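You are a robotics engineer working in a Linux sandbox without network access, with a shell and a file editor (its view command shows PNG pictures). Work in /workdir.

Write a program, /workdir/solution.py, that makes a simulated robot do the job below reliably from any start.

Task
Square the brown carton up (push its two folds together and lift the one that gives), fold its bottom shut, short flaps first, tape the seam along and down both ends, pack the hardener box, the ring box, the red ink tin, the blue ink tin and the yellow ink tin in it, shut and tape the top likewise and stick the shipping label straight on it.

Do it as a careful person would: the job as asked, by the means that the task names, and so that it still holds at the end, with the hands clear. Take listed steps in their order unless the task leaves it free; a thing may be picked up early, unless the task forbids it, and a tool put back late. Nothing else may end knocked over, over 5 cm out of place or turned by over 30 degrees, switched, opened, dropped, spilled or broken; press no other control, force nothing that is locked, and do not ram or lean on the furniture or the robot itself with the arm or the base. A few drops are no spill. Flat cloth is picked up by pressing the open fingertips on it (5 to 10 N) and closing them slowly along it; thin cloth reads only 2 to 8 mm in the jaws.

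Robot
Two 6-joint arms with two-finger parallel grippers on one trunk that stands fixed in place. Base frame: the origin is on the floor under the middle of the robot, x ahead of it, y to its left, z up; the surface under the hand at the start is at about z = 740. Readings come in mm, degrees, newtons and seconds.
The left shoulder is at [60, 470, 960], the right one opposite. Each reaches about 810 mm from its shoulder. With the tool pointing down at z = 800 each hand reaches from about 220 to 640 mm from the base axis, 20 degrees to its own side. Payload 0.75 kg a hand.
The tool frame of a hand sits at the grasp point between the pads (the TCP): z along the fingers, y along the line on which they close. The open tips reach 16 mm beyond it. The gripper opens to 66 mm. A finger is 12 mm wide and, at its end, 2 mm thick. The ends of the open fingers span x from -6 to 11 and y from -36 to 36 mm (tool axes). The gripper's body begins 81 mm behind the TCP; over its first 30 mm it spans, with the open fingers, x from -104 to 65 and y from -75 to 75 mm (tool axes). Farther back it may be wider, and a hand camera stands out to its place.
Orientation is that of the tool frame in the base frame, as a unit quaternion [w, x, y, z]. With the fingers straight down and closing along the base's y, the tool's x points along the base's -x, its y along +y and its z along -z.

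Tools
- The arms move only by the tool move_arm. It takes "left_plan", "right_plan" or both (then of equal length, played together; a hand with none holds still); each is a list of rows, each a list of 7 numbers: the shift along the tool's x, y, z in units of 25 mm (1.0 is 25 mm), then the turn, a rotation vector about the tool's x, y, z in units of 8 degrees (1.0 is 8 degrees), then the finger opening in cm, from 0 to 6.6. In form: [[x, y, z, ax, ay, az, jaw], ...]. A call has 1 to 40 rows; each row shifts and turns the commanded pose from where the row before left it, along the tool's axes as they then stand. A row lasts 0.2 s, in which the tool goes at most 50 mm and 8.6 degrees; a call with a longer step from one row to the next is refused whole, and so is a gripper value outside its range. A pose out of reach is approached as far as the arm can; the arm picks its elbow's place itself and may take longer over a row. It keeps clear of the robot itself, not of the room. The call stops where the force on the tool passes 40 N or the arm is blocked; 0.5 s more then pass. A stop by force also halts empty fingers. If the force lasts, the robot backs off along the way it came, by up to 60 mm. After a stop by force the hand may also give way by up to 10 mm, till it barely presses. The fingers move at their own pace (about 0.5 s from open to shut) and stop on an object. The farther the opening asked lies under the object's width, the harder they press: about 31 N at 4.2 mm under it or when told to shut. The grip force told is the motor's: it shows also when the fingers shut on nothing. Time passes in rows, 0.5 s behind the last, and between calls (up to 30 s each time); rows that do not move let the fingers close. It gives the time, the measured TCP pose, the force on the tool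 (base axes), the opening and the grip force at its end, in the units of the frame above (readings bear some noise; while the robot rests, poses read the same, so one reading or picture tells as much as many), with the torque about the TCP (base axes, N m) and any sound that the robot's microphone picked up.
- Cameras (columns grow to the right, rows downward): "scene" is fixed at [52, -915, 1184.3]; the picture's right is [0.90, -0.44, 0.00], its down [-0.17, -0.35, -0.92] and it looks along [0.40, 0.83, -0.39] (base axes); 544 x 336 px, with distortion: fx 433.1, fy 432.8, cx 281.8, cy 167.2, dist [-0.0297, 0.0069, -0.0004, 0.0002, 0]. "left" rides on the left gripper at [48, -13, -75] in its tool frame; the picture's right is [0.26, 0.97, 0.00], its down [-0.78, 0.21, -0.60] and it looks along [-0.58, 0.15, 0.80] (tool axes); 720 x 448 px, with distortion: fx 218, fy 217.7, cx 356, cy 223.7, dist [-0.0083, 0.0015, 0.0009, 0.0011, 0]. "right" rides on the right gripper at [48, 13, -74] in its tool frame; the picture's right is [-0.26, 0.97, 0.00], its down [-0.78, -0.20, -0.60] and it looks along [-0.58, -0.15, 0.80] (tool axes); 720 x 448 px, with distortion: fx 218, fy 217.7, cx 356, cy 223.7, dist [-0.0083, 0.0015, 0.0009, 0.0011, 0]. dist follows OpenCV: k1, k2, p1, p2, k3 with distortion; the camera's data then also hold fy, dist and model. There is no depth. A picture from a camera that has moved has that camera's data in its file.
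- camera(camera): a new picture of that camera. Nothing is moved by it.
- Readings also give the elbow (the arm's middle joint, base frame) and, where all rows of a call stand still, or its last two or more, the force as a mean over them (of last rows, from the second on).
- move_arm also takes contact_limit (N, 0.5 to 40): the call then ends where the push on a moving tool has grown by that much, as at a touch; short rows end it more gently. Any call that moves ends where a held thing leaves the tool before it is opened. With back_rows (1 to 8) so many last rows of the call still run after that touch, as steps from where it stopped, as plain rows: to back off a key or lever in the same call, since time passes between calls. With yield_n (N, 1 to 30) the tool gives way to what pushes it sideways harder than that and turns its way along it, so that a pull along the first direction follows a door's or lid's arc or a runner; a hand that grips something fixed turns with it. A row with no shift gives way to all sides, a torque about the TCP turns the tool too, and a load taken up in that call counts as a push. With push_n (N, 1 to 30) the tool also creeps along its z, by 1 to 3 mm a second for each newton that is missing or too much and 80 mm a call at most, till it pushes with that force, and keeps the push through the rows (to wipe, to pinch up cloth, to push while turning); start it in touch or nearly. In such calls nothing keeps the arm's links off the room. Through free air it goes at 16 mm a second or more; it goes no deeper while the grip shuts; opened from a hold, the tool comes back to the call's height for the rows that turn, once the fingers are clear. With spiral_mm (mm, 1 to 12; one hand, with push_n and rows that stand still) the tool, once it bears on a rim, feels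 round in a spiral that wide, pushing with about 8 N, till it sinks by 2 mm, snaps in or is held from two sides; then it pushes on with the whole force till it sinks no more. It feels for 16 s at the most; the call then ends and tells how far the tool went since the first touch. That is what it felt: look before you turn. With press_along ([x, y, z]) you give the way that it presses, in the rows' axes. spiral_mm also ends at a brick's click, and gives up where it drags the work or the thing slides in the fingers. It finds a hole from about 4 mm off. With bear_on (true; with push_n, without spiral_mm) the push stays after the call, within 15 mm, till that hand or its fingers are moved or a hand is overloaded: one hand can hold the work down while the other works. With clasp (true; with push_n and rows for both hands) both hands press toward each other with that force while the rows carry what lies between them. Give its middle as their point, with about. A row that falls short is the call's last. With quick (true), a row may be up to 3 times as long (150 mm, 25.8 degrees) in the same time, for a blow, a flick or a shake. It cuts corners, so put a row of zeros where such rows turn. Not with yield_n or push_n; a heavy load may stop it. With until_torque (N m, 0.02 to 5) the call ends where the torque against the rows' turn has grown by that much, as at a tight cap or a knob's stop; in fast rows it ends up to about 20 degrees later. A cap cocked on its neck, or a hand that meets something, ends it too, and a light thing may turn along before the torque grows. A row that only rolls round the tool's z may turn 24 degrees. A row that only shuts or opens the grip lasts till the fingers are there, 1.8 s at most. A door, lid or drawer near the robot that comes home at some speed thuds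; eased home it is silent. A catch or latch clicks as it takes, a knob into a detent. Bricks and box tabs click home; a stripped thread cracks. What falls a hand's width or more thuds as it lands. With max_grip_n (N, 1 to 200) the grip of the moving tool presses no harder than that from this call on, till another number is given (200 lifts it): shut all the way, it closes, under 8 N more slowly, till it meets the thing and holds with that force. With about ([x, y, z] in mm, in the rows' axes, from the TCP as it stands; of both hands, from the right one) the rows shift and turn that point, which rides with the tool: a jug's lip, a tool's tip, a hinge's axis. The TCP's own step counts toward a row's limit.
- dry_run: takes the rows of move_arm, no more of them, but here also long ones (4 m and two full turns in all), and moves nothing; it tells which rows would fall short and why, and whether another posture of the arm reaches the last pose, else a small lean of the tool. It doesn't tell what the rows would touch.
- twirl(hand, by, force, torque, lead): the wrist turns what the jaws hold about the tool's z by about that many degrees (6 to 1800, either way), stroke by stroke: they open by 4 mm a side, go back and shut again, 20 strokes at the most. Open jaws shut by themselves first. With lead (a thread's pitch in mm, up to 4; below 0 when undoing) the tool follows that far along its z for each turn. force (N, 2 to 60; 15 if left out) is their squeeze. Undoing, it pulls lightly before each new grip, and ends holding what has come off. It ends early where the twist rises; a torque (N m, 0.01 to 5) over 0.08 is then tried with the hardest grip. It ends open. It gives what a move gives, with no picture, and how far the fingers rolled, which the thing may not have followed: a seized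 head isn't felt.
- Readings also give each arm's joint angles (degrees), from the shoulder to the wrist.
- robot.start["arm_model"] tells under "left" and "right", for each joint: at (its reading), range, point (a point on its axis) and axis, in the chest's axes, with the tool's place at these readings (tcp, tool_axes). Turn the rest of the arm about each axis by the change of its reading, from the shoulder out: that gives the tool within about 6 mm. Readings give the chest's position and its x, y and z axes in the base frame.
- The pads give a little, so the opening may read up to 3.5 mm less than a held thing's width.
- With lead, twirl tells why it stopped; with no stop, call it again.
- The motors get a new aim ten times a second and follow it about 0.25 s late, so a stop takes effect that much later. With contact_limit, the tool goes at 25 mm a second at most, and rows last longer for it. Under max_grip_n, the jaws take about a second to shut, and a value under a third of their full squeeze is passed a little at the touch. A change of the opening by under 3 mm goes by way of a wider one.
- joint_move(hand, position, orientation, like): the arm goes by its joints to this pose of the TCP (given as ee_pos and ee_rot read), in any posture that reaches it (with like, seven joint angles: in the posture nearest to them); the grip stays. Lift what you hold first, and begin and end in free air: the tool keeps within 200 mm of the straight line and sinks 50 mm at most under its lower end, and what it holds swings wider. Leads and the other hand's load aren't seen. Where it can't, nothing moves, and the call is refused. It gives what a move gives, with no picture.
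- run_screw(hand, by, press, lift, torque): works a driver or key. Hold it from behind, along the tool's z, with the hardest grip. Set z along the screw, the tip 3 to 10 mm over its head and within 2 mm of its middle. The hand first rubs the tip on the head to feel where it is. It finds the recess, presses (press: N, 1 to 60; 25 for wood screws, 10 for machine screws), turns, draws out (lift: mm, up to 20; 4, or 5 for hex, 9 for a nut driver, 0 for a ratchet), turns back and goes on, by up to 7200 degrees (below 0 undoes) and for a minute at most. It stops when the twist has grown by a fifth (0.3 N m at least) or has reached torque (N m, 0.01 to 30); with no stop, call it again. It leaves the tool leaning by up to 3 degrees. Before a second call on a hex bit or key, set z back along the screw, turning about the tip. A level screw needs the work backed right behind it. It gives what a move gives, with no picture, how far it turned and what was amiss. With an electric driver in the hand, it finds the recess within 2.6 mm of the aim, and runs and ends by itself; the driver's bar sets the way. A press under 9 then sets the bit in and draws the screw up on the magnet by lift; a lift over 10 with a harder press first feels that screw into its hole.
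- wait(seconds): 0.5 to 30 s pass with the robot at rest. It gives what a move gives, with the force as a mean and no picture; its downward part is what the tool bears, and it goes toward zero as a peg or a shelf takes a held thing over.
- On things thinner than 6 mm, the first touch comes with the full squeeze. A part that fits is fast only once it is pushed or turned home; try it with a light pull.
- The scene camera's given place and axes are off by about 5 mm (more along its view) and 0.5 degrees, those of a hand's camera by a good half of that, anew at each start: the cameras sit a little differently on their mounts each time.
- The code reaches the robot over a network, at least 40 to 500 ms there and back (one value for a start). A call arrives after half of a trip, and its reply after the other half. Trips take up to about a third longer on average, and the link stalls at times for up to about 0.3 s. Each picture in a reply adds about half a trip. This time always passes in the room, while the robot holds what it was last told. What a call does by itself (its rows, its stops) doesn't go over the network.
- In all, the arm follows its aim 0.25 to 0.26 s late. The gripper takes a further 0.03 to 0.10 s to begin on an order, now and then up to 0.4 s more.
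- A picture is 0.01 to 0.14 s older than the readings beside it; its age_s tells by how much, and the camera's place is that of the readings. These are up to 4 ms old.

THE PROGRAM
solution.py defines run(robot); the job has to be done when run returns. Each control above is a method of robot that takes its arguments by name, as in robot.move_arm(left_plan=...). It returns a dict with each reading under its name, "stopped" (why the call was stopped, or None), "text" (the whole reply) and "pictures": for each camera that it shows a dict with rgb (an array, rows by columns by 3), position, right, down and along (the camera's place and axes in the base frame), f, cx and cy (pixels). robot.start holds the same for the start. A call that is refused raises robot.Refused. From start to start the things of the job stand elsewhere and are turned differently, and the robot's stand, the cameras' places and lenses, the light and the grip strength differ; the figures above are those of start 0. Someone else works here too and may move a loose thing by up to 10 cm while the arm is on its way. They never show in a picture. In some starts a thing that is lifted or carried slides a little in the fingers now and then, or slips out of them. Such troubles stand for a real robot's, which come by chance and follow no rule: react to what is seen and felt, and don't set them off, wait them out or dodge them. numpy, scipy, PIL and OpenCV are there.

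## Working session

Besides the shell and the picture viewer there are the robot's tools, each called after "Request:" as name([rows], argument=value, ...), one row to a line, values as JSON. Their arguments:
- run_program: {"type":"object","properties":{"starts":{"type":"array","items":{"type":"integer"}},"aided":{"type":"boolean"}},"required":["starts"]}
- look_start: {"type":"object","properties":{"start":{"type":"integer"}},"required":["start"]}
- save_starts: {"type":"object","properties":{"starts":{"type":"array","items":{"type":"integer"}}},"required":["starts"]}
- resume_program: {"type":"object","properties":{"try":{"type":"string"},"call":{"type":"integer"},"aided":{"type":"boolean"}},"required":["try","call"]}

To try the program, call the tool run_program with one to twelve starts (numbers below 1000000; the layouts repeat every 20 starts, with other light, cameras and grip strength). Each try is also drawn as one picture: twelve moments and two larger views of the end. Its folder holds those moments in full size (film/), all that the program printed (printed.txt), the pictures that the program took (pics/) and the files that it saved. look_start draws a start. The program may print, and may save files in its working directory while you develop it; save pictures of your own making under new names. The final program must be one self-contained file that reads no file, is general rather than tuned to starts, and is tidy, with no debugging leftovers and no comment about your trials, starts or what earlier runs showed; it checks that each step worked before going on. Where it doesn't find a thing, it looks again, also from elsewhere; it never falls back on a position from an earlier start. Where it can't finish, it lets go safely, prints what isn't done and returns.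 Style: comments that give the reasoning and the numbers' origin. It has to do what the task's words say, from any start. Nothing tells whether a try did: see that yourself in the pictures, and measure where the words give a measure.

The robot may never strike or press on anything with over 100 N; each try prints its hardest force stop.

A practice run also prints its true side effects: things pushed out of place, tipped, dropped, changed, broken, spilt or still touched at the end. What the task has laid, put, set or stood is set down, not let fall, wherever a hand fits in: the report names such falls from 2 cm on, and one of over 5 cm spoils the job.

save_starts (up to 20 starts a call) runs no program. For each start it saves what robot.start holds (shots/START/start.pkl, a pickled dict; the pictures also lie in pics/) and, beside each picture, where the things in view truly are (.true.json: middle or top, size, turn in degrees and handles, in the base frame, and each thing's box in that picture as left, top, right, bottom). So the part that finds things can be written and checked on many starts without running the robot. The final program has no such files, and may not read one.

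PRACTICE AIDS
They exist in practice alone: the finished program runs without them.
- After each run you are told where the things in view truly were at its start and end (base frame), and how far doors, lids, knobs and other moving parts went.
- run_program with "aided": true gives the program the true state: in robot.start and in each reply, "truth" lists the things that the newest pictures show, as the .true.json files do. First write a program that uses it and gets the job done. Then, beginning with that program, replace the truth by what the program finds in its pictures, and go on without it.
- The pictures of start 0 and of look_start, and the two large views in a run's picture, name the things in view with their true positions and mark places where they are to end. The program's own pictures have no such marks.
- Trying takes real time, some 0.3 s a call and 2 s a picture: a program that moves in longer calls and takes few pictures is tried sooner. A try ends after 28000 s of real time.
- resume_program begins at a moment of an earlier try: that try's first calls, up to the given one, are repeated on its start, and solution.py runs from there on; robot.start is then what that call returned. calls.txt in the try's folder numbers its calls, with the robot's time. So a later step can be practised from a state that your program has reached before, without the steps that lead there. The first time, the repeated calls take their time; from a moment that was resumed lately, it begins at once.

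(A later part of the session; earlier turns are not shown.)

```bash
cd /workdir && cat src/c_view.py src/d_room.py src/e_carton.py
```

```text
# ----------------------------------------------------------------------------------------------
# Pictures
# ----------------------------------------------------------------------------------------------

# A finger as its hand's camera sees it: z, half width and thickness of some sections. The rail
# that carries the fingers covers the picture from this part of its height on.
FINGER = [(17, 8, 3), (-10, 16, 13), (-28, 22, 22), (-40, 26, 29), (-52, 28, 32), (-76, 20, 34)]
RAIL_ROW = 0.9
SPHERE = np.array([unit((x, y, z)) for x in (-1, 0, 1) for y in (-1, 0, 1) for z in (-1, 0, 1) if x or y or z])

# Paints once the table is white: hue, its tolerance, least and greatest saturation, least and
# greatest brightness (the table's is 1). The limits lie midway between a thing and its ground.
PAINTS = {"card": (32, 9, 0.18, 0.55, 0.25, 9), "taped card": (32, 10, 0.18, 9, 0.14, 9),
          "tape": (30, 12, 0.55, 9, 0.05, 9), "orange": (20, 8, 0.42, 9, 0.2, 9),
          "red": (356, 13, 0.22, 9, 0.2, 9), "yellow": (50, 10, 0.25, 9, 0.4, 9),
          "blue": (224, 16, 0.27, 9, 0.62, 9), "green": (145, 30, 0.25, 9, 0.12, 9),
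          "dark": (0, 999, -9, 0.45, -9, 0.62), "light": (0, 999, -9, 0.15, 0.6, 9)}


def ramp(x, middle, width):
    return np.clip((x - middle) / width + 0.5, 0, 1)


class View:
    """One picture with its lens and the pose of its camera (x right, y down, z along)."""

    def __init__(self, rig, camera, picture):
        self.rgb = np.ascontiguousarray(picture["rgb"])
        self.height, self.width = self.rgb.shape[:2]
        self.focal = vec(picture["f"], picture.get("fy", picture["f"]))
        self.centre = vec(picture["cx"], picture["cy"])
        self.dist = np.array(picture.get("dist", np.zeros(5)), float)
        self.told = camera_pose(picture)
        self.rig, self.camera = rig, camera
        self.arm = rig.arms.get(camera)
        if self.arm:
            self.q = self.arm.q
            self.crept = forward(camera, self.q).inv() @ self.told @ self.arm.eye.inv()     # since its reading
        self.place()
        self.free = self.uncovered()
        self.paints = {}

    def paint(self, name):
        """How surely each pixel shows a paint, from 0 to 1."""
        if name not in self.paints:
            hue, tolerance, pale, deep, dark, bright = PAINTS[name]
            rgb = cv2.GaussianBlur(np.float32(self.rgb / self.rig.white[self.camera]), (0, 0), 0.6)
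            h, s, v = cv2.split(cv2.cvtColor(rgb, cv2.COLOR_RGB2HSV))
            self.paints[name] = np.minimum.reduce([
                ramp(np.abs(wrap(h - hue)), tolerance, -5), ramp(s, pale, 0.16), ramp(s, deep, -0.1),
                ramp(v, dark, 0.15), ramp(v, bright, -0.15)])
        return self.paints[name]

    def place(self):
        """Put the camera where the calibration, as it now stands, has it."""
        if self.arm:
            self.tool = self.arm.true(self.q) @ self.crept
            self.pose = self.tool @ self.arm.eye @ self.rig.mounts[self.camera]
        else:
            self.pose = self.told @ self.rig.mounts[self.camera]

    def uncovered(self):
        """1 where no part of the robot is in the way."""
        free = np.ones((self.height, self.width), np.float32)
        for arm in self.rig.arms.values():
            if arm is self.arm:
                free[int(RAIL_ROW * self.height):] = 0
                for side in (-1, 1):
                    self.fill(free, self.tool @ [(x, side * (arm.width / 2 + y), z) for z, half, thick in FINGER
                                                 for x in (-half, half) for y in (-1, thick)], 0)
                continue
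            for ball in arm_balls(arm.side, arm.q + arm.offsets, arm.width):
                if (ball[:3] - self.pose.p) @ self.pose.R[:, 2] > 2 * ball[3]:
                    self.fill(free, ball[:3] + (ball[3] + 8) * SPHERE, 0)
        return free

    def fill(self, image, points, value, scale=1.0):
        """Paint the outline of a convex body into an image of `scale` times the picture's size."""
        pixels = self.project(points)
        pixels = (pixels[pixels[:, 0] > -9e3] + 0.5) * scale - 0.5
        if len(pixels) > 2:
            cv2.fillConvexPoly(image, cv2.convexHull(np.int32(np.round(pixels * 16))), value, shift=4)

    def project(self, points, pose=None):
        """Pixels of base-frame points. Points behind the camera land far outside the picture."""
        c = (pose or self.pose).inv() @ np.asarray(points, float)
        xy = np.clip(c[..., :2] / np.maximum(c[..., 2:], 1e-3), -20, 20)
        x, y = xy[..., 0], xy[..., 1]
        k1, k2, p1, p2, k3 = self.dist
        r2 = np.minimum(x * x + y * y, 5.0)
        gain = 1 + r2 * (k1 + r2 * (k2 + r2 * k3))
        bent = np.stack([x * gain + 2 * p1 * x * y + p2 * (r2 + 2 * x * x),
                         y * gain + p1 * (r2 + 2 * y * y) + 2 * p2 * x * y], -1)
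        return np.where(c[..., 2:] > 1, bent * self.focal + self.centre, -1e4)

    def rays(self, pixels, pose=None):
        K = np.array([[self.focal[0], 0, self.centre[0]], [0, self.focal[1], self.centre[1]], [0, 0, 1]])
        xy = cv2.undistortPoints(np.asarray(pixels, float).reshape(-1, 1, 2), K, self.dist)[:, 0]
        return np.column_stack([xy, np.ones(len(xy))]) @ (pose or self.pose).R.T

    def on_plane(self, pixels, point, normal=Z, pose=None):
        """Where the rays through pixels meet a plane."""
        rays, eye = self.rays(pixels, pose), (pose or self.pose).p
        return eye + rays * ((point - eye) @ normal / (rays @ normal))[:, None]

    def at_height(self, pixels, z, pose=None):
        return self.on_plane(pixels, z * Z, Z, pose)

    def inside(self, pixels, margin=2):
        return ((pixels[..., 0] >= margin) & (pixels[..., 0] < self.width - 1 - margin)
                & (pixels[..., 1] >= margin) & (pixels[..., 1] < self.height - 1 - margin))


def sample(image, pixels):
    """The image's values at pixels (any shape x 2), interpolated."""
    flat = np.asarray(pixels, np.float32).reshape(-1, 2)
    parts = [cv2.remap(image, flat[i:i + 30000, None], None, cv2.INTER_LINEAR,
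                       borderMode=cv2.BORDER_REPLICATE) for i in range(0, len(flat), 30000)]
    return np.concatenate(parts).reshape(pixels.shape[:-1] + image.shape[2:])


# ----------------------------------------------------------------------------------------------
# Clearance: the arms are sets of balls, everything else a set of blocks.
# ----------------------------------------------------------------------------------------------

def block(frame, x, y, z):
    """A block from its extents along a frame's axes, as (pose of its middle, half sizes)."""
    low, high = np.sort(np.array([x, y, z], float), axis=1).T
    return frame @ Pose((low + high) / 2), (high - low) / 2


TABLE_BLOCK = block(Pose(), (0, 1500), (-1500, 1500), (TABLE - 300, TABLE))
STAND_BLOCK = block(Pose(), (-300, 170), (-700, 700), (500, 833))


def hand_balls(side, opening):
    """x, y, z and radius in the tool frame, measured in pictures of one hand by the other.
    The first FINGER_BALLS of them are the fingers."""
    balls = []
    for z, half_width, r in ((12, 7, 2.5), (3, 10, 4), (-10, 14, 6.5), (-28, 20, 10), (-52, 27, 14)):
        balls += [(a * (half_width - r), b * (opening / 2 + r), z, r) for a in (-1, 1) for b in (-1, 1)]
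    balls += [(x, y, -86, 14) for x in (-7, 7) for y in np.linspace(-65, 65, 9)]
    balls += [(x, y, z, 16) for x, z in ((-99, -111), (-104, -119), (-76, -122), (-78, -129)) for y in (-11, 11)]
    balls += [(-52, 0, -125, 16), (-12, 0, -115, 33), (30, 0, -90, 12), (52, 13 * MIRROR[side], -82, 14),
              (0, 0, -160, 38), (0, 0, -HAND, 40)]
    return np.array(balls, float)


FINGER_BALLS = 20


def arm_balls(side, q, opening, held=None):
    """The balls of the hand, of what it holds and of the two links, in the base frame."""
    tool, points, _ = chain(side, q)
    balls = hand_balls(side, opening)
    if held is not None:
        balls = np.vstack([balls, held])
    links = np.vstack([np.linspace(points[3], points[2], 7)[1:], np.linspace(points[2], points[1], 6)[1:4]])
    return np.vstack([np.column_stack([tool @ balls[:, :3], balls[:, 3]]),
                      np.column_stack([links, np.full(len(links), 40.0)])])


def gap_to_blocks(balls, blocks):
    if not blocks:
        return np.inf
    middles = np.array([pose.p for pose, _ in blocks])
    turns = np.array([pose.R for pose, _ in blocks])
    halves = np.array([half for _, half in blocks])
    beyond = np.abs((balls[None, :, :3] - middles[:, None]) @ turns) - halves[:, None]
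    distance = np.linalg.norm(np.maximum(beyond, 0), axis=2) + np.minimum(beyond.max(2), 0)
    return (distance - balls[:, 3]).min()


LATTICE = np.array(list(product((-1, 0, 1), repeat=3)), float)


def gap_of_blocks(blocks, others):
    """Between two sets of blocks, judged at the corners and at the middles of edges and faces."""
    def specks(these):
        return np.pad(np.vstack([pose @ (LATTICE * half) for pose, half in these]), ((0, 0), (0, 1)))

    return min(gap_to_blocks(specks(blocks), others), gap_to_blocks(specks(others), blocks))


def gap_between(balls, others):
    distance = np.linalg.norm(balls[:, None, :3] - others[None, :, :3], axis=2)
    return (distance - balls[:, None, 3] - others[None, :, 3]).min()


def ease(arm, poses, blocks, opening=OPEN, held=None, touched=(), others=None, near=None):
    """How freely an arm passes through tool poses: the least of its gaps (mm) and joint margins
    (degrees), with the joint angles at the first pose. The fingers may meet the `touched` blocks.
    Of the two wrist postures it takes the better, or the one nearest to `near`."""
    first = inverse(arm.side, poses[0], near)
    flipped = np.r_[first[:3], wrap(first[3] + 180), -first[4], wrap(first[5] + 180)]
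    best = None
    for start in ([first, flipped] if near is None else [first]):
        track = [start]
        for pose in poses[1:]:
            q = inverse(arm.side, pose, track[-1])
            track.append(track[-1] + wrap(q - track[-1]))
        # With the wrist straight, its two rolls line up and must spin to follow a small turn.
        margin = min(min(joint_margin(q - arm.offsets) - 4, abs(q[4])) for q in track)
        if best is None or margin > best[0] + 10 or margin > best[0] < 10:
            best = margin, track
    room, track = best
    for q in track:
        if room < -30:
            break
        balls = arm_balls(arm.side, q, opening, held)
        room = min(room, gap_to_blocks(balls, [STAND_BLOCK, *blocks]),
                   gap_to_blocks(balls[FINGER_BALLS:], [TABLE_BLOCK, *touched]))
        if others is not None:
            room = min(room, gap_between(balls, others) - 10)
    return room, track[0]


# About how far the hand's farthest part goes (mm) for each degree of each joint.
SWEEP = vec(10, 10, 8, 3.5, 3.8, 2)


def route(start, end, gap, wanted=25.0):
    """Joint angles (one row for each arm) to pass on the way from start to end so that gap(q)
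    stays over `wanted`; near the two ends it may be as small as it is there. Two trees of free
    moves grow till they meet."""
    ends = [(q, gap(q) - 2) for q in (start, end)]
    if gap(end) < 0:
        raise Trouble("an arm has no room where it should go")

    def apart(a, b):
        return np.linalg.norm((a - b) * SWEEP, axis=-1).max(-1)

    def clear(q):
        return gap(q) >= min(wanted, *(there + 0.1 * apart(q, at) for at, there in ends))

    def reach(a, b):
        last = a
        for q in np.linspace(a, b, int(apart(a, b) / 15) + 2)[1:]:
            if not clear(q):
                return last, False
            last = q
        return b, True

    if reach(start, end)[1]:
        return [end]
    chance = np.random.default_rng(0)
    trees = [[start]], [[end]]
    for k in range(1500):
        spread = min(10 + k / 3, 90)
        low = np.clip(np.minimum(start, end) - spread, JOINT_MIN + 12, JOINT_MAX - 6)
        high = np.clip(np.maximum(start, end) + spread, JOINT_MIN + 12, JOINT_MAX - 6)
        aim = chance.uniform(low, high)
        for tree in (trees[k % 2], trees[1 - k % 2]):
            branch = tree[np.argmin(apart(np.array([branch[-1] for branch in tree]), aim))]
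            aim, met = reach(branch[-1], aim)
            tree.append(branch + [aim])
        if met:
            rest, way = trees[0][-1][1:] + trees[1][-1][-2::-1], [start]
            while rest:
                skip = next((i for i in range(len(rest) - 1, 0, -1) if reach(way[-1], rest[i])[1]), 0)
                way.append(rest[skip])
                rest = rest[skip + 1:]
            return way[1:]
    raise Trouble("an arm finds no free way")


def balls_of(arm, q=None):
    q = arm.q if q is None else q
    return arm_balls(arm.side, q + arm.offsets, max(arm.jaw, arm.width), arm.held)


def travel(rig, blocks, **ends):
    """Take one or both arms through free air to poses or to joint angles."""
    arms = [rig.arms[side] for side in ends]
    end = np.array([arm.joints_for(e) if isinstance(e, Pose) else e for arm, e in zip(arms, ends.values())])
    resting = [balls_of(arm) for arm in rig.arms.values() if arm not in arms]
    blocks = [TABLE_BLOCK, STAND_BLOCK, *blocks]

    def gap(joints):
        moving = [balls_of(arm, q) for arm, q in zip(arms, joints)]
        return min(gap_to_blocks(np.vstack(moving), blocks), gap_between(*moving, *resting) - 10)

    def follow(way):
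        stopped = rig.move(**{side: [joints[k] for joints in way] for k, side in enumerate(ends)})
        if stopped:
            raise Trouble(f"an arm was stopped on its way ({stopped})")

    now, way = np.array([arm.goal_q for arm in arms]), []
    for then in route(now, end, gap):
        # Rows cannot take a wrist through straight, so that bit is gone by the joints.
        bend = then[:, 4] - now[:, 4] + 1e-9
        straight, done = -now[:, 4] / bend, np.zeros((len(arms), 1))
        for k in np.argsort(straight):
            if 0 < straight[k] < 1:
                done = np.maximum(done, straight[k] - 7 / abs(bend[k]))
                follow([*way, now + done * (then - now)])
                done[k], way = min(straight[k] + 7 / abs(bend[k]), 1), []
                rig.by_joints(arms[k], (now + done * (then - now))[k])
        now, way = then, [*way, then]
    follow(way)


def attitude(lean, azimuth, spin):
    """The tool pointing down, its x turned to the heading `spin`, then leaned so that its body
    goes toward the heading `azimuth`."""
    return rot(heading(azimuth + 90), lean) @ axes(-Z, heading(spin))


def homeward(arm, point):
    """The heading from a point to an arm's shoulder."""
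    return atan2(*(SHOULDER[arm.side] - point)[1::-1])


def touching(point, R, contact=TIP * Z):
    """The tool pose of orientation R that brings the tool's point `contact` to a place."""
    return Pose(point - R @ contact, R)


def roomiest(options):
    """Of options that each begin with their room."""
    return max(options, key=lambda option: option[0], default=(-np.inf,))


def best(options, what, least=0.0):
    """What follows the room in the roomiest option."""
    choice = roomiest(options)
    note(what, choice)
    if choice[0] < least:
        raise Trouble(f"there is no room to {what}")
    return choice[1:]


# ----------------------------------------------------------------------------------------------
# The carton, squared up
# ----------------------------------------------------------------------------------------------

BOARD = 3.5
HALF_LENGTH, HALF_WIDTH = 113.5, 83.5       # to the walls' outer faces
SHORT_HINGE, LONG_HINGE = 46.5, 50.5        # from the middle to the flaps' creases
HALF_HEIGHT = LONG_HINGE + BOARD / 2        # to the outer face of a shut end
FLAP = 80.0
ENDS, FLANKS = (0, 1), (2, 3)               # its walls, facing +x, -x, +y and -y
END_OF = {"left": 1, "right": 0}            # the walls on each hand's side
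FLANK_OF = {"left": 2, "right": 3}


class Carton:
    """Its frame sits in its middle, x along its length and z toward the end that is worked on.
    The angles of that end's flaps are `upper` (0 open, 90 shut); `shear` turns the end walls."""

    name = "carton"

    def __init__(self, pose, upper=(0, 0, 0, 0), lower=(0, 0, 0, 0), shear=0.0):
        self.pose, self.upper, self.lower, self.shear = pose, np.array(upper, float), lower, shear

    def but(self, **changes):
        return Carton(**{**vars(self), **changes})

    def wall(self, k):
        """A frame in the middle of a wall, x pointing outward."""
        if k in ENDS:
            inner_face = Pose((HALF_LENGTH - BOARD) * heading(180 * k), rot_z(180 * k + self.shear))
        else:
            inner_face = Pose((HALF_WIDTH - BOARD) * heading(180 * k + 90 + self.shear), rot_z(180 * k + 90))
        return self.pose @ inner_face @ Pose(BOARD / 2 * X)

    def flap(self, k, angle, upper=True):
        """A frame in the middle of a flap's crease: x out of its outer face, z toward its edge."""
        hinge = SHORT_HINGE if k in ENDS else LONG_HINGE
        return self.wall(k) @ Pose(R=rot_x(0 if upper else 180)) @ Pose(hinge * Z, rot_y(-angle))

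    def wall_block(self, k):
        half, high = (HALF_WIDTH - 2, SHORT_HINGE) if k in ENDS else (HALF_LENGTH - 2, LONG_HINGE)
        return block(self.wall(k), (-BOARD / 2, BOARD / 2), (-half, half), (-high, high))

    def flap_block(self, k, upper=True):
        half = 76.5 if k in ENDS else 106.5
        frame = self.flap(k, (self.upper if upper else self.lower)[k], upper)
        return block(frame, (-BOARD / 2, BOARD / 2), (-half, half), (0, FLAP))

    @property
    def blocks(self):
        return [part for k in range(4) for part in (self.wall_block(k), self.flap_block(k), self.flap_block(k, False))]

    @property
    def place(self):
        return vec(*self.pose.p[:2], self.pose.yaw)

    def at(self, x, y, yaw, tilt=np.eye(3), above=0.0):
        """The same carton at another place, with its lowest point on or above the table."""
        turned = self.but(pose=Pose((x, y, 0), rot_z(yaw) @ tilt))
        lowest = min(pose.p[2] - np.abs(pose.R[2]) @ half for pose, half in turned.blocks)
        return turned.but(pose=turned.pose.moved((TABLE + above - lowest) * Z))


def on_table(x, y, yaw, height=0.0):
    return Pose((x, y, TABLE + height), rot_z(yaw))


def lying(x, y, yaw, angle):
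    """The carton on its front wall, whose middle is at x, y, with the end walls raised by an angle."""
    r = HALF_WIDTH - BOARD
    return Carton(on_table(x, y, yaw) @ Pose((r * cos(angle), 0, BOARD + r * sin(angle)), rot_x(90)), shear=angle - 90)
```

```bash
cd /workdir && cat src/f_fit.py src/g_things.py
```

```text
# ----------------------------------------------------------------------------------------------
# Finding things: a model's outline is laid on the edges of its paint in several pictures.
# ----------------------------------------------------------------------------------------------

CUBE = np.array([(x, y, z) for x in (-1, 1) for y in (-1, 1) for z in (-1, 1)], float)


def corners(a_block):
    return a_block[0] @ (CUBE * a_block[1])


def drum(x, y, radius, heights):
    return np.array([(x + radius * cos(a), y + radius * sin(a), z) for z in heights for a in range(0, 360, 15)])


def hidden(eye, points, blocks):
    """Whether a block stands between the eye and each point."""
    behind = np.zeros(points.shape[:-1], bool)
    for pose, half in blocks:
        start = pose.inv() @ eye
        way = pose.inv() @ points - start + 1e-9
        a, b = (-half - start) / way, (half - start) / way
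        enters, leaves = np.minimum(a, b).max(-1), np.maximum(a, b).min(-1)
        behind |= (enters < leaves) & (leaves > 0) & (enters < 0.99)
    return behind


class Outline:
    """Points on the outline of some convex solids in a view, and the paint's edge near each,
    sought `reach` mm to both sides. `open` tells the points in sight, `found` those with an edge."""

    def __init__(self, view, solids, paint, reach, blocks=()):
        self.view = view
        vertices = np.vstack(solids)
        pixels = view.project(vertices)
        cover = np.zeros(view.free.shape, np.float32)
        rows, first = [np.zeros((0, 5))], 0
        for solid in solids:
            own = pixels[first:first + len(solid)]
            view.fill(cover, solid, 1)
            if own.min() > -9e3:
                hull = cv2.convexHull(np.float32(own), returnPoints=False)[:, 0]
                for i, j in zip(hull, np.roll(hull, -1)):
                    side = own[j] - own[i]
                    count = int(np.clip(np.linalg.norm(side) / 6, 1, 40))
                    outward = unit(vec(side[1], -side[0]) + 1e-9)
                    rows.append([(first + i, first + j, (k + 0.5) / count, *outward) for k in range(count)])
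            first += len(solid)
        rows = np.vstack(rows + [np.zeros(5)])
        self.ends, self.share, self.normal = rows[:, :2].astype(int), rows[:, 2:3], rows[:, 3:]
        points = self.points(vertices)
        at = view.project(points)
        self.open = (view.inside(at, 5) & (sample(cover, at + 2.5 * self.normal) < 0.3)
                     & (sample(cover, at - 1.5 * self.normal) > 0.5) & (sample(view.free, at) > 0.99)
                     & ~hidden(view.pose.p, points, blocks))
        self.mm = np.linalg.norm(points - view.pose.p, axis=1) / view.focal[0]      # per pixel
        offset, self.found = self.seek(at, view.paint(paint), np.clip(reach / self.mm, 3, 50))
        self.found &= self.open
        # The room's walls are as brown as the carton: beyond the table, an edge may not show.
        x, y, _ = view.at_height(at, TABLE).T
        beyond = (x < 300) | (x > 780) | (y > 400) | (points[:, 2] > view.pose.p[2])
        self.open &= self.found | ~beyond | (sample(view.paint(paint), at + 4 * self.normal) < 0.4)
        self.edge = at + offset[:, None] * self.normal
        if reach < 8:
            self.edge += self.sharpen()[:, None] * self.normal

    def points(self, vertices):
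        return (1 - self.share) * vertices[self.ends[:, 0]] + self.share * vertices[self.ends[:, 1]]

    def seek(self, at, paint, reach):
        """Along each normal, where the paint drops most from one stretch to the next."""
        span = 24 if reach.mean() < 8 else 12
        steps = np.arange(-30 - span, 30 + span) + 0.5
        line = at[:, None] + (steps * reach[:, None] / 30)[..., None] * self.normal[:, None]
        usable = self.view.inside(line) & (sample(self.view.free, line) > 0.99)

        def stretches(values):
            sums = np.cumsum(np.pad(values, ((0, 0), (1, 0))), axis=1)
            return (sums[:, span:] - sums[:, :-span]) / span

        means, sight = stretches(sample(paint, line)), stretches(usable)
        drop = (means[:, :-span] - means[:, span:]) * (sight[:, :-span] + sight[:, span:] > 1.99)
        best = np.argmax(drop - 0.2 * np.abs(np.linspace(-1, 1, 61)), axis=1)
        return (best - 30) * reach / 30, (drop[np.arange(len(at)), best] > 0.5) & (best % 60 > 0)

    def sharpen(self):
        """The last fraction of a pixel: where the colour is halfway from inside to outside."""
        steps = np.arange(-2.75, 3, 0.5)
        colours = sample(np.float32(self.view.rgb), self.edge[:, None] + steps[:, None] * self.normal[:, None])
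        inner, outer = colours[:, :2].mean(1), colours[:, -2:].mean(1)
        change = inner - outer
        part = ((colours - outer[:, None]) * change[:, None]).sum(2) / ((change ** 2).sum(1)[:, None] + 1)
        return np.clip(part, 0, 1).sum(1) * 0.5 - 3

    def misses(self, vertices):
        """Pixels from the model's outline to the edges found."""
        at = self.view.project(self.points(vertices)[self.found])
        return ((at - self.edge[self.found]) * self.normal[self.found]).sum(1)


def fit(parts, start, spread, blocks=(), reaches=(25, 15, 9, 5, 4)):
    """The numbers at which a model suits the views best, and the share of its outline in sight
    that then lies on an edge. parts(numbers) lists views, paint and solids for each of its parts;
    `spread` is how far each number may be expected to lie from `start`."""
    start, spread = np.array(start, float), np.array(spread, float)
    change = np.zeros(len(start))
    for reach in reaches:
        outlines = [[Outline(view, solids, paint, reach, blocks) for view in views]
                    for views, paint, solids in parts(start + change * spread)]
        scale = max(0.7, reach / 6)

        def misses(trial):
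            shapes = [np.vstack(solids) for _, _, solids in parts(start + trial * spread)]
            return np.concatenate([o.misses(shape) for shape, group in zip(shapes, outlines) for o in group])

        def cost(trial):
            # Stray edges count less and less. Neighbouring points err alike, hence the 0.4.
            m = misses(trial)
            return np.r_[0.4 * np.sign(m) * np.sqrt(np.log1p((m / scale) ** 2)), trial]

        change = least_squares(cost, change, method="lm", max_nfev=6 * (len(start) + 1),
                               xtol=1e-3, ftol=1e-3).x
    in_sight = sum(o.open.sum() for group in outlines for o in group)
    return start + change * spread, (np.abs(misses(change)) < 2).sum() / max(in_sight, 12)


def cover_best(views, paint, solids, start, spread):
    """A rough fit from far off: the numbers at which solids(numbers) cover most of the paint and
    least else. Each round scatters its trials like the best of the round before."""
    scale, chance = 0.25, np.random.default_rng(0)
    gains = [cv2.resize((2 * view.paint(paint) - 1) * view.free, None, fx=scale, fy=scale,
                        interpolation=cv2.INTER_AREA) for view in views]

    def gain(numbers):
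        total, model = 0.0, solids(numbers)
        for view, worth in zip(views, gains):
            cover = np.zeros_like(worth)
            for solid in model:
                view.fill(cover, solid, 1, scale)
            total += (cover * worth).sum()
        return total

    for _ in range(8):
        good = sorted(chance.normal(start, spread, (120, len(start))), key=gain)[-15:]
        start, spread = np.mean(good, 0), 1.2 * np.std(good, 0)
    return start


class Plan:
    """A paint as seen from above on a level plane: from -1 (absent in all views) to 1."""

    CELL = 3.0

    def __init__(self, views, paint, z, x=(130, 760), y=(-820, 520), blocks=()):
        xs, ys = np.meshgrid(np.arange(*x, self.CELL), np.arange(*y, self.CELL), indexing="ij")
        self.points = np.stack([xs, ys, np.full(xs.shape, z)], -1)
        votes, weights = np.zeros(xs.shape), np.full(xs.shape, 0.1)
        for view in views:
            pixels, ray = view.project(self.points), view.pose.p - self.points
            # Steep views count more: in them an error of height or of tilt shifts things least.
            weight = (view.inside(pixels) * sample(view.free, pixels) * ray[..., 2] ** 2 / (ray ** 2).sum(-1)
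                      * ~hidden(view.pose.p, self.points, [STAND_BLOCK, *blocks]))
            votes += weight * (2 * sample(view.paint(paint), pixels) - 1)
            weights += weight
        self.image = np.float32(votes / weights)

    def match(self, faces, yaws, rim=20):
        """x, y and yaw at which convex faces with a bare rim round them suit best, and how well."""
        half = int((max(np.linalg.norm(face[:, :2], axis=1).max() for face in faces) + rim) / self.CELL) + 1
        padded, best = np.pad(self.image, half), (None, -9)
        for yaw in yaws:
            inner = np.zeros((2 * half + 1,) * 2, np.float32)
            for face in faces:
                cells = (face @ rot_z(yaw).T)[:, 1::-1] / self.CELL + half
                cv2.fillConvexPoly(inner, cv2.convexHull(np.int32(np.round(cells))), 1)
            size = 2 * int(rim / self.CELL) + 1
            outer = cv2.dilate(inner, cv2.getStructuringElement(cv2.MORPH_ELLIPSE, (size, size))) - inner
            score = cv2.matchTemplate(padded, (inner / inner.sum() - outer / outer.sum()) / 2, cv2.TM_CCORR)
            if score.max() > best[1]:
                best = vec(*self.points[np.unravel_index(score.argmax(), score.shape)][:2], yaw), score.max()
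        return best


# ----------------------------------------------------------------------------------------------
# The things on the table
# ----------------------------------------------------------------------------------------------

def slab(x, y, z):
    return corners(block(Pose(), x, y, z))


def flat_solids():
    """The flat carton. Its frame sits on the table under the middle of the front wall, x from the
    left fold (-110) to the right one (270). The two end walls slope by 2 degrees. Its dark cut
    edges make it look 0.8 mm larger all round than it is."""
    solids, rim = [], 0.8 * CUBE * (1, 1, 0)
    for left, length, z, rise, hinge in ((-110, 220, 0, 0, LONG_HINGE), (50, 220, 8.8, 0, LONG_HINGE),
                                         (-110, 160, 3.5, 5.3, SHORT_HINGE), (110, 160, 0, 5.3, SHORT_HINGE)):
        frame = Pose((left, 0, z), rot_y(-atan2(rise, length)))
        solids += [frame @ (slab((0, length), (-hinge, hinge), (0, BOARD)) + rim),
                   frame @ (slab((BOARD, length - BOARD), (-hinge - FLAP, hinge + FLAP), (0, BOARD)) + rim)]
    return solids


FLAT = flat_solids()


class Thing:
    """A rigid thing. `looks` lists its paints, each with the solids that wear it; `body` lists
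    the extents of the blocks that it fills. Its frame sits under it, on what it stands on."""

    def __init__(self, name, looks, body, yaws=(0,)):
        self.name, self.looks, self.body, self.yaws = name, looks, body, yaws
        self.pose = None

    @property
    def blocks(self):
        return [block(self.pose, *extents) for extents in self.body]

    @property
    def place(self):
        return vec(*self.pose.p[:2], self.pose.yaw)

    @property
    def size(self):
        return np.ptp(np.array(self.body[0], float), axis=1)

    def fitted(self, views, pose, blocks=(), spread=(15, 15, 0, 0, 0, 10), **options):
        """Its pose near a given one, and how well that agrees with the views. `spread` is how far
        it may lie off along and about the base's axes."""
        spread = np.array(spread, float) * [1, 1, 1, 1, 1, len(self.yaws) > 1]
        free = spread > 0

        def placed(numbers):
            change = np.zeros(6)
            change[free] = numbers
            return pose.moved(change[:3]).turned(from_rotvec(change[3:]))

        numbers, agreement = fit(
            lambda numbers: [(views, paint, [placed(numbers) @ s for s in solids]) for paint, solids in self.looks],
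            np.zeros(free.sum()), spread[free], [STAND_BLOCK, *blocks], **options)
        return placed(numbers), agreement

    def sought(self, views, blocks=(), **area):
        """Its pose anywhere in an area of the table, and how well that agrees with the views."""
        paint, solids = self.looks[0]
        height = np.mean([solid[:, 2].max() if np.ptp(solid[:, 2]) < 50 else solid[:, 2].mean() for solid in solids])
        place, _ = Plan(views, paint, TABLE + height, blocks=blocks, **area).match(solids, self.yaws, rim=12)
        return self.fitted(views, on_table(*place), blocks, reaches=(15, 9, 5, 4))


def flat_carton():
    return Thing("carton", [("card", FLAT)], [((-110, 270), (-130.5, 130.5), (0, 12.3))], range(-180, 0, 3))


def small_box(name, paint, length, width, height):
    extents = (-length / 2, length / 2), (-width / 2, width / 2), (0, height)
    return Thing(name, [(paint, [slab(*extents)])], [extents], range(-90, 90, 6))


def ink_tin(paint):
    """51 mm across and 40 high; its lid is coloured out to a radius of 22.5."""
    return Thing(f"{paint} ink tin", [(paint, [drum(0, 0, 22.5, [40])])], [((-25.5, 25.5), (-25.5, 25.5), (0, 40))])


def tape_gun():
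    """Lying on its side, with the roller over the origin and the handle toward -x."""
    red = [drum(-105.5, 59, 35.5, [55]), slab((-292, -162), (23, 45), (14, 44))]
    body = [((-160, -51), (5, 113), (0, 58)), ((-292, -160), (23, 65), (0, 46)), ((-60, 12), (-12, 40), (0, 56))]
    return Thing("tape gun", [("red", red)], body, range(-180, 180, 5))


def label_feeder():
    """The origin lies under the label's middle; the label's free end points along -y."""
    deck = [slab((-59, -38), (-27, 79), (75, 75)), slab((38, 59), (-27, 79), (75, 75)), slab((-59, 59), (57, 79), (75, 75))]
    return Thing("label feeder", [("dark", deck), ("light", [slab((-38, 38), (-57, 57), (75, 75))])],
                 [((-60, 60), (-33, 85), (0, 75)), ((-38, 38), (-57, -33), (73, 77))], range(-180, 180, 5))


def leaflet():
    """A card that leans back by 28 degrees from the origin, known by its two lowest pictures."""
    face = Pose(R=rot_y(-62))
    pictures = [face @ slab((13, 80), (-148, -56), (0, 0)),
                face @ [(87, 115, 0), (67, 54, 0), (41, 54, 0), (14, 85, 0), (36, 146, 0), (62, 146, 0)]]
    steps = [((z * 0.53, 193), (-210, 210), (z, z + 53)) for z in range(0, 265, 53)]
    return Thing("leaflet", [("taped card", pictures)], steps, range(-30, 31, 4))
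```

```bash
cd /workdir && cat src/h_survey.py src/i_items.py
```

```text
# ----------------------------------------------------------------------------------------------
# Survey and calibration
# ----------------------------------------------------------------------------------------------

# The ends of the open fingers as the hands' own cameras show them.
FINGER_ENDS = [np.array([(x, side * (OPEN / 2 + y), z) for z, xs, ys in ((18.5, (-3, 7.1), (1, 2.5)), (-14, (-9.4, 15), (1, 12.3)))
                         for x in xs for y in ys]) for side in (-1, 1)]


def whiten(rig, views):
    """Take the light grey table as each camera's white."""
    spots = np.array([(x, y, TABLE) for x in range(320, 600, 10) for y in range(-700, 350, 10)])
    for camera in rig.white:
        colours = []
        for view in views:
            if view.camera == camera:
                pixels = view.project(spots)
                colours.append(sample(view.rgb, pixels)[view.inside(pixels) & (sample(view.free, pixels) > 0.99)])
        colours = np.vstack(colours)
        low, high = colours.min(1), colours.max(1)
        rig.white[camera] = np.median(colours[(low > 0.75 * high) & (low > 90) & (high < 250)], axis=0)


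def portrait(views):
    """The fingers against a bright ground: each pixel at its brightest in the views of one hand."""
    view = copy.copy(views[0])
    view.rgb, view.paints = np.max([v.rgb for v in views], axis=0), {}
    view.free = np.ones_like(view.free)
    return view


def calibrate(rig, views, place):
    """Fit the errors of joints and camera mounts, with the flat carton's place, to its outline.
    The spreads are the sizes that such errors are said to have."""
    joints, sag, base, mount = [1.2] * 3 + [2.5] * 3, [0.1, 0.15, 0.5, 0.3], [5, 5, 5, 0.3, 0.3], [2, 2, 3] + [0.2] * 3
    spread = [30, 30, 8] + 2 * (joints + sag + base + mount) + [5, 5, 10, 0.5, 0.5, 0.5]

    portraits = [portrait([view for view in views if view.camera == side]) for side in SIDES]

    def parts(numbers):
        _, left, right, scene = np.split(numbers, [3, 24, 45])
        for arm, own in ((rig.left, left), (rig.right, right)):
            arm.offsets, arm.sag = own[:6], np.r_[0, own[6:10], 0]
            arm.base = Pose(own[10:13]).turned(from_rotvec(np.r_[own[13:15], 0]), SHOULDER[arm.side])
            rig.mounts[arm.side] = Pose(own[15:18], from_rotvec(own[18:]))
        rig.mounts["scene"] = Pose(scene[:3], from_rotvec(scene[3:]))
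        for view in views + portraits:
            view.place()
        return ([(views, "card", [on_table(*numbers[:3]) @ solid for solid in FLAT])]
                + [([view], "dark", [view.tool @ end for end in FINGER_ENDS]) for view in portraits])

    numbers, agreement = fit(parts, np.r_[place, np.zeros(48)], spread, [STAND_BLOCK],
                             reaches=(45, 30, 20, 12, 7, 4, 4))
    parts(numbers)
    return numbers[:3], agreement


def table_corner(views):
    """A frame in the table's near left corner, x along its left edge."""
    plan = Plan(views, "light", TABLE, x=(60, 760), y=(-820, 800))
    light = plan.image > 0
    near = np.argmax(light.mean(1) > 0.3 * light.mean(1).max())
    left = np.argmax(np.cumsum((light[near:].mean(0) - 0.5) * (plan.points[0, :, 1] > 200)))
    # Tiles keep each piece of the outline ahead of the cameras.
    tiles = [slab((x, x + 100), (y - 100, y), (0, 0)) for x, y in [(x, 0) for x in range(100, 500, 100)]
             + [(0, y) for y in range(0, -1100, -100)]]
    numbers, _ = fit(lambda numbers: [(views, "light", [on_table(*numbers) @ tile for tile in tiles])],
                     [*plan.points[near, left, :2], 0], [20, 20, 2], [STAND_BLOCK], reaches=(25, 12, 6))
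    return on_table(*numbers)


# Tool places (x, y, z) and attitudes from which the hands see the whole table. They differ in
# every joint, so that the calibration can tell the joints' errors apart.
SURVEY = {"left": [(250, 50, 1000, 15, 150, 180), (250, 300, 950, 60, 90, 150), (450, 250, 1050, 15, 330, 90),
                   (500, 250, 1000, 60, 60, 60), (250, -50, 900, 60, 60, 60), (400, 250, 1050, 30, 180, 0),
                   (350, -50, 1000, 30, 180, 330), (250, 200, 1000, 60, 180, 330)],
          "right": [(500, -300, 950, 15, 180, 60), (450, -200, 1000, 45, 270, 150), (300, -150, 900, 45, 90, 270),
                    (350, -300, 950, 60, 150, 270), (200, -300, 1050, 45, 180, 0), (350, -650, 1100, 0, 0, 180),
                    (220, -580, 1000, 55, 240, 230), (350, -550, 1050, 45, 270, 150)]}
# Until they are found, low things may be anywhere and the leaflet anywhere at the back.
UNKNOWN = [block(Pose(), (0, 900), (-900, 900), (700, 830)), block(Pose(), (620, 900), (-600, 100), (700, 1020))]
SIGHT = rot_y(-8) @ Z       # the middle of the part of a hand's picture that the fingers leave free


class Bench:
    """What is where on the table."""

    def __init__(self, rig):
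        self.rig = rig
        self.hardener = small_box("hardener box", "orange", 120, 36, 32)
        self.ring_box = small_box("ring box", "green", 75, 56, 24)
        self.tins = [ink_tin(paint) for paint in ("red", "blue", "yellow")]
        self.items = [self.ring_box, *self.tins, self.hardener]
        self.carton, self.gun, self.feeder, self.leaflet = flat_carton(), tape_gun(), label_feeder(), leaflet()
        self.table, self.carton_views = None, []
        self.gun_grip = None                # the tool in the held gun's frame
        self.gun_shift = np.zeros(3)        # how far the loaded hand is off its reading
        self.packed = []

    def blocks(self, *without):
        things = [self.carton, self.gun, self.feeder, self.leaflet, *self.items]
        return [part for thing in things if thing.pose and thing not in (*without, *self.packed) for part in thing.blocks]

    def inset(self, point):
        """How far a point lies inside the table's near and left edges."""
        x, y, _ = self.table.inv() @ point
        return min(x, -y)

    def survey(self):
        rig, views = self.rig, []
        for places in zip(*SURVEY.values()):
            travel(rig, UNKNOWN, **{side: Pose(place[:3], attitude(*place[3:])) for side, place in zip(SIDES, places)})
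            views += [rig.look(side) for side in SIDES]
        views.append(rig.look("scene"))
        whiten(rig, views)
        place, _ = Plan(views, "card", TABLE + 10).match(FLAT, self.carton.yaws)
        place, agreement = calibrate(rig, views, place)
        note("calibration", (agreement,))
        if agreement < 0.75:
            raise Trouble("the flat carton was not seen clearly")
        self.carton.pose, self.table = on_table(*place), table_corner(views)
        # The gun and the red tin share a colour, as do the leaflet's pictures and the carton.
        left, right, back = dict(y=(-250, 560)), dict(x=(130, 850), y=(-850, -250)), dict(x=(place[0] + 170, 950))
        for thing, area in [(self.leaflet, back), (self.feeder, left), (self.gun, right), *[(i, left) for i in self.items]]:
            thing.pose, agreement = thing.sought(views, **area)
            if agreement < 0.35:
                self.find(thing, **area)

    def viewpoint(self, arm, target, azimuth, lean, distance, others=None):
        """Joint angles at which a hand's camera looks at a point, from about the given side."""
        options, blocks = [], self.blocks()
        for swerve, tilt, spin, nearer in product((0, -30, 30, -60, 60), (0, -15, 15), range(0, 360, 90), (0, 60)):
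            R = attitude(lean + tilt, azimuth + swerve, azimuth + swerve + spin)
            pose = touching(target - (distance - nearer) * R @ SIGHT, R, arm.eye.p)
            room, q = ease(arm, [pose], blocks, held=arm.held, others=others)
            cost = (abs(swerve) + 2 * abs(tilt) + nearer / 2 + spin % 180 / 3 + np.abs(q - arm.q).max() / 5) / 20
            options.append((min(room, 20) - cost, q))
        return best(options, "look", -10)[0]

    def view_from(self, arm, target, azimuth, lean, distance):
        others = balls_of(self.rig.right if arm is self.rig.left else self.rig.left)
        travel(self.rig, self.blocks(), **{arm.side: self.viewpoint(arm, target, azimuth, lean, distance, others)})
        return self.rig.look(arm.side)

    def find(self, thing, **area):
        """Look for a thing from several sides, round where it was last seen."""
        middle = thing.blocks[0][0].p
        arm = self.rig.left if middle[1] > -50 else self.rig.right
        area = area or dict(x=(middle[0] - 220, middle[0] + 220), y=(middle[1] - 300, middle[1] + 300))
        views = []
        for swerve in (0, 70, -70):
            views.append(self.view_from(arm, middle, homeward(arm, middle) + swerve, 30, 380))
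            pose, agreement = thing.sought(views, self.blocks(thing), **area)
            if agreement > 0.4:
                thing.pose = pose
                return
        raise Trouble(f"the {thing.name} was not found")

    def stayed(self, thing, views, within=8.0):
        """Bring a thing's pose up to date from close by. False if it is not where it was."""
        before = thing.pose
        pose, agreement = thing.fitted(views, before, self.blocks(thing))
        note(thing.name, (agreement, pose.p - before.p))
        if agreement < 0.4:
            self.find(thing)
            return False
        thing.pose = pose
        return np.linalg.norm(pose.p - before.p) < within and abs(wrap(pose.yaw - before.yaw)) < within

    def views_round(self, target, swerve=0, lean=40, distance=400):
        """Pictures of a point from all three cameras."""
        rig = self.rig
        left = self.viewpoint(rig.left, target, homeward(rig.left, target) - swerve, lean, distance)
        right = self.viewpoint(rig.right, target, homeward(rig.right, target) + 40 + swerve, lean, distance,
                               balls_of(rig.left, left))
        travel(rig, self.blocks(), left=left, right=right)
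        return [rig.look(camera) for camera in rig.mounts]

    def sight_carton(self, model, start, spread):
        """Find the numbers for which model(numbers) is the carton as it now stands."""
        def solids(numbers):
            return [corners(part) for part in model(numbers).blocks]

        views, self.carton = [], model(start)
        blocks = [STAND_BLOCK, *self.blocks(self.carton)]
        for swerve in (0, 40):
            views += self.views_round(self.carton.pose.p, swerve)
            for rough in (False, True):
                guess = cover_best(views, "taped card", solids, start, 3 * np.array(spread)) if rough else start
                numbers, agreement = fit(lambda numbers: [(views, "taped card", solids(numbers))], guess, spread, blocks)
                note("carton", (agreement, numbers))
                if agreement > 0.62:
                    self.carton, self.carton_views = model(numbers), views
                    return numbers
        raise Trouble("the carton does not stand as it should")

    def sight_standing(self, flaps=(3, 3, 3, 3)):
        """Bring the standing carton up to date; `flaps` is how uncertain its upper flaps' angles are."""
        carton = self.carton

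        def model(numbers):
            return carton.but(pose=Pose((*numbers[:2], carton.pose.p[2]), rot_z(numbers[2])),
                              shear=numbers[3], upper=numbers[4:])

        self.sight_carton(model, [*carton.place, carton.shear, *carton.upper], [20, 20, 8, 4, *flaps])
        tell("seen")
        return self.carton


# ----------------------------------------------------------------------------------------------
# Picking and placing the five items, which all stand on the left arm's side
# ----------------------------------------------------------------------------------------------

PAD = vec(2, 0, 8)      # the point between the fingers that is brought to an item's middle


def item_grasp(item, lean, spin):
    """The tool in an item's frame: across its width, near its top, leaning along its length."""
    return touching(max(item.size[2] - 12, 15) * Z, attitude(lean, spin, spin), PAD)


def item_balls(item, grasp):
    length, width, height = item.size
    r = min(width, height) / 2
    middles = [(x, y, height / 2) for x in np.linspace(r - length / 2, length / 2 - r, 4) for y in (r - width / 2, width / 2 - r)]
    return np.column_stack([grasp.inv() @ middles, np.full(len(middles), r + 1)])


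def holds(arm, item):
    return abs(arm.width - item.size[1] + 1.5) < 5


def grasps(bench, item, leans):
    """Ways to take an item off the table: room, the tool in the item's frame, joint angles above."""
    arm, blocks, options = bench.rig.left, bench.blocks(item), []
    for lean, spin in product(leans, range(0, 360, 30 if item in bench.tins else 180)):
        grasp = item_grasp(item, lean, spin)
        room, q = ease(arm, [(item.pose @ grasp).moved(h * Z) for h in (80, 40, 0)], blocks)
        options.append((min(room, 15) - abs(lean) / 20 - np.abs(q - arm.q).max() / 100, grasp, q))
    return options


def slide_out(bench, item):
    """Draw an item that the jaws can't get round into the open, with the fingertips on its top."""
    rig, arm, blocks, options = bench.rig, bench.rig.left, bench.blocks(item), []
    for azimuth, spin in product(range(0, 360, 30), range(0, 360, 90)):
        start = touching(item.pose.p + item.size[2] * Z + 10 * heading(azimuth), attitude(25, azimuth, azimuth + spin))
        shift = 45 * heading(azimuth)
        room, q = ease(arm, [start.ahead(-80), start, start.moved(shift)], blocks, 0)
        gap = gap_of_blocks([(pose.moved(shift), half) for pose, half in item.blocks], blocks)
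        options.append((min(room, gap / 2), start, shift, q))
    start, shift, q = best(options, f"slide the {item.name} out")
    arm.jaw = 0
    travel(rig, bench.blocks(), left=q)
    rig.move(left=[start.ahead(-5), Press(start, -4 * Z), Press(start.moved(1.2 * shift), -4 * Z),
                   start.moved(shift).ahead(-60)], step=8)
    item.pose, arm.jaw = item.pose.moved(shift), OPEN


def pick(bench, item, leans):
    """Lift an item off the table. Gives the tool's pose in the item's frame."""
    rig, arm = bench.rig, bench.rig.left
    for _ in range(7):
        room, grasp, q = roomiest(grasps(bench, item, leans))
        note(f"take {item.name}", (room,))
        if room < -1:
            slide_out(bench, item)
            continue
        arm.jaw = OPEN
        travel(rig, bench.blocks(), left=q)
        if not bench.stayed(item, [rig.look("left")]):
            continue
        rig.move(left=(item.pose @ grasp).moved(32 * Z), step=20)
        rig.settle(arm)
        rig.move(left=item.pose @ grasp, step=10)
        rig.settle(arm)
        if np.linalg.norm(arm.pose.p - (item.pose @ grasp).p) < 6:
            rig.grip(arm, 0, max_grip_n=20)
        if holds(arm, item):
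            # The jaws centre the item between them; the other two ways it stays where it stood.
            grasp = grasp @ Pose(((item.pose @ grasp).inv() @ arm.pose).p * (1, 0, 1))
            rig.move(left=arm.goal.moved(65 * Z), step=15)
            if holds(arm, item):
                arm.held = item_balls(item, grasp)
                return grasp
        rig.grip(arm, OPEN)
        rig.move(left=q)
    raise Trouble(f"the {item.name} could not be picked up")


def set_down(rig, item, pose, grasp, rise):
    """Lower a held item to a pose from right above it, let go and draw the fingers up."""
    arm = rig.left
    rig.settle(arm, within=1.5)
    rig.move(left=(pose @ grasp).moved(8 * Z), step=10)
    rig.settle(arm, within=1.5)
    rig.move(left=Press(pose @ grasp, -Z), step=4)
    item.pose, arm.held = pose, None
    rig.grip(arm, min(item.size[1] + 9, OPEN))
    rig.move(left=arm.pose.moved(30 * Z), step=10)
    rig.move(left=(pose @ grasp).moved(rise * Z), step=25)


def lost(bench, item):
    """After a carry: whether the item has slipped out. If so, it is looked for."""
    arm = bench.rig.left
    if holds(arm, item):
        return False
    arm.held, item.pose = None, on_table(*arm.pose.p[:2], 0)
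    bench.rig.grip(arm, OPEN)
    bench.rig.move(left=arm.pose.moved(30 * Z))
    bench.find(item)
    return True


def free_spot(bench, item, grasp, least_y):
    """A place left of least_y, in easy reach, with room for the fingers all round the item.
    Gives the item's pose there and the joint angles above it."""
    arm, blocks, spots, options = bench.rig.left, bench.blocks(item), [], []
    for x, y, turn in product(range(220, 600, 15), range(int(least_y), 500, 15), (0, 50, -50)):
        pose = on_table(x, y, item.pose.yaw + turn)
        reach = np.linalg.norm((pose.p - SHOULDER["left"])[:2])
        balls = item_balls(item, pose.inv())
        if 270 < reach < 520 and min(bench.inset(ball[:3]) - ball[3] for ball in balls) > 30:
            gap = gap_to_blocks(balls, blocks)
            spots.append((min(gap, 45) - np.linalg.norm(pose.p - item.pose.p) / 50 - abs(turn) / 60, pose))
    for worth, pose in sorted(spots, key=lambda spot: -spot[0])[:100]:
        room, q = ease(arm, [(pose @ grasp).moved(h * Z) for h in (65, 30, 0)], blocks, near=arm.q)
        options.append((min(room, 15) + worth / 3 - np.abs(q - arm.q).max() / 100, pose, q))
    return best(options, f"put the {item.name} aside", 5)


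def clear_space(bench, least_y):
    """Put the items that stand where the carton is to be worked on farther to the left."""
    rig, arm = bench.rig, bench.rig.left
    for _ in range(2 * len(bench.items)):
        near = [item for item in bench.items if item.pose.p[1] < least_y]
        if not near:
            return
        leans = (0, 15, -15, 30, -30)
        item = max(near, key=lambda item: roomiest(grasps(bench, item, leans))[0])
        grasp = pick(bench, item, leans)
        spot, q = free_spot(bench, item, grasp, least_y + 20)
        travel(rig, bench.blocks(item), left=q)
        if not lost(bench, item):
            set_down(rig, item, spot, grasp, 70)
    raise Trouble("the items could not be put aside")
```

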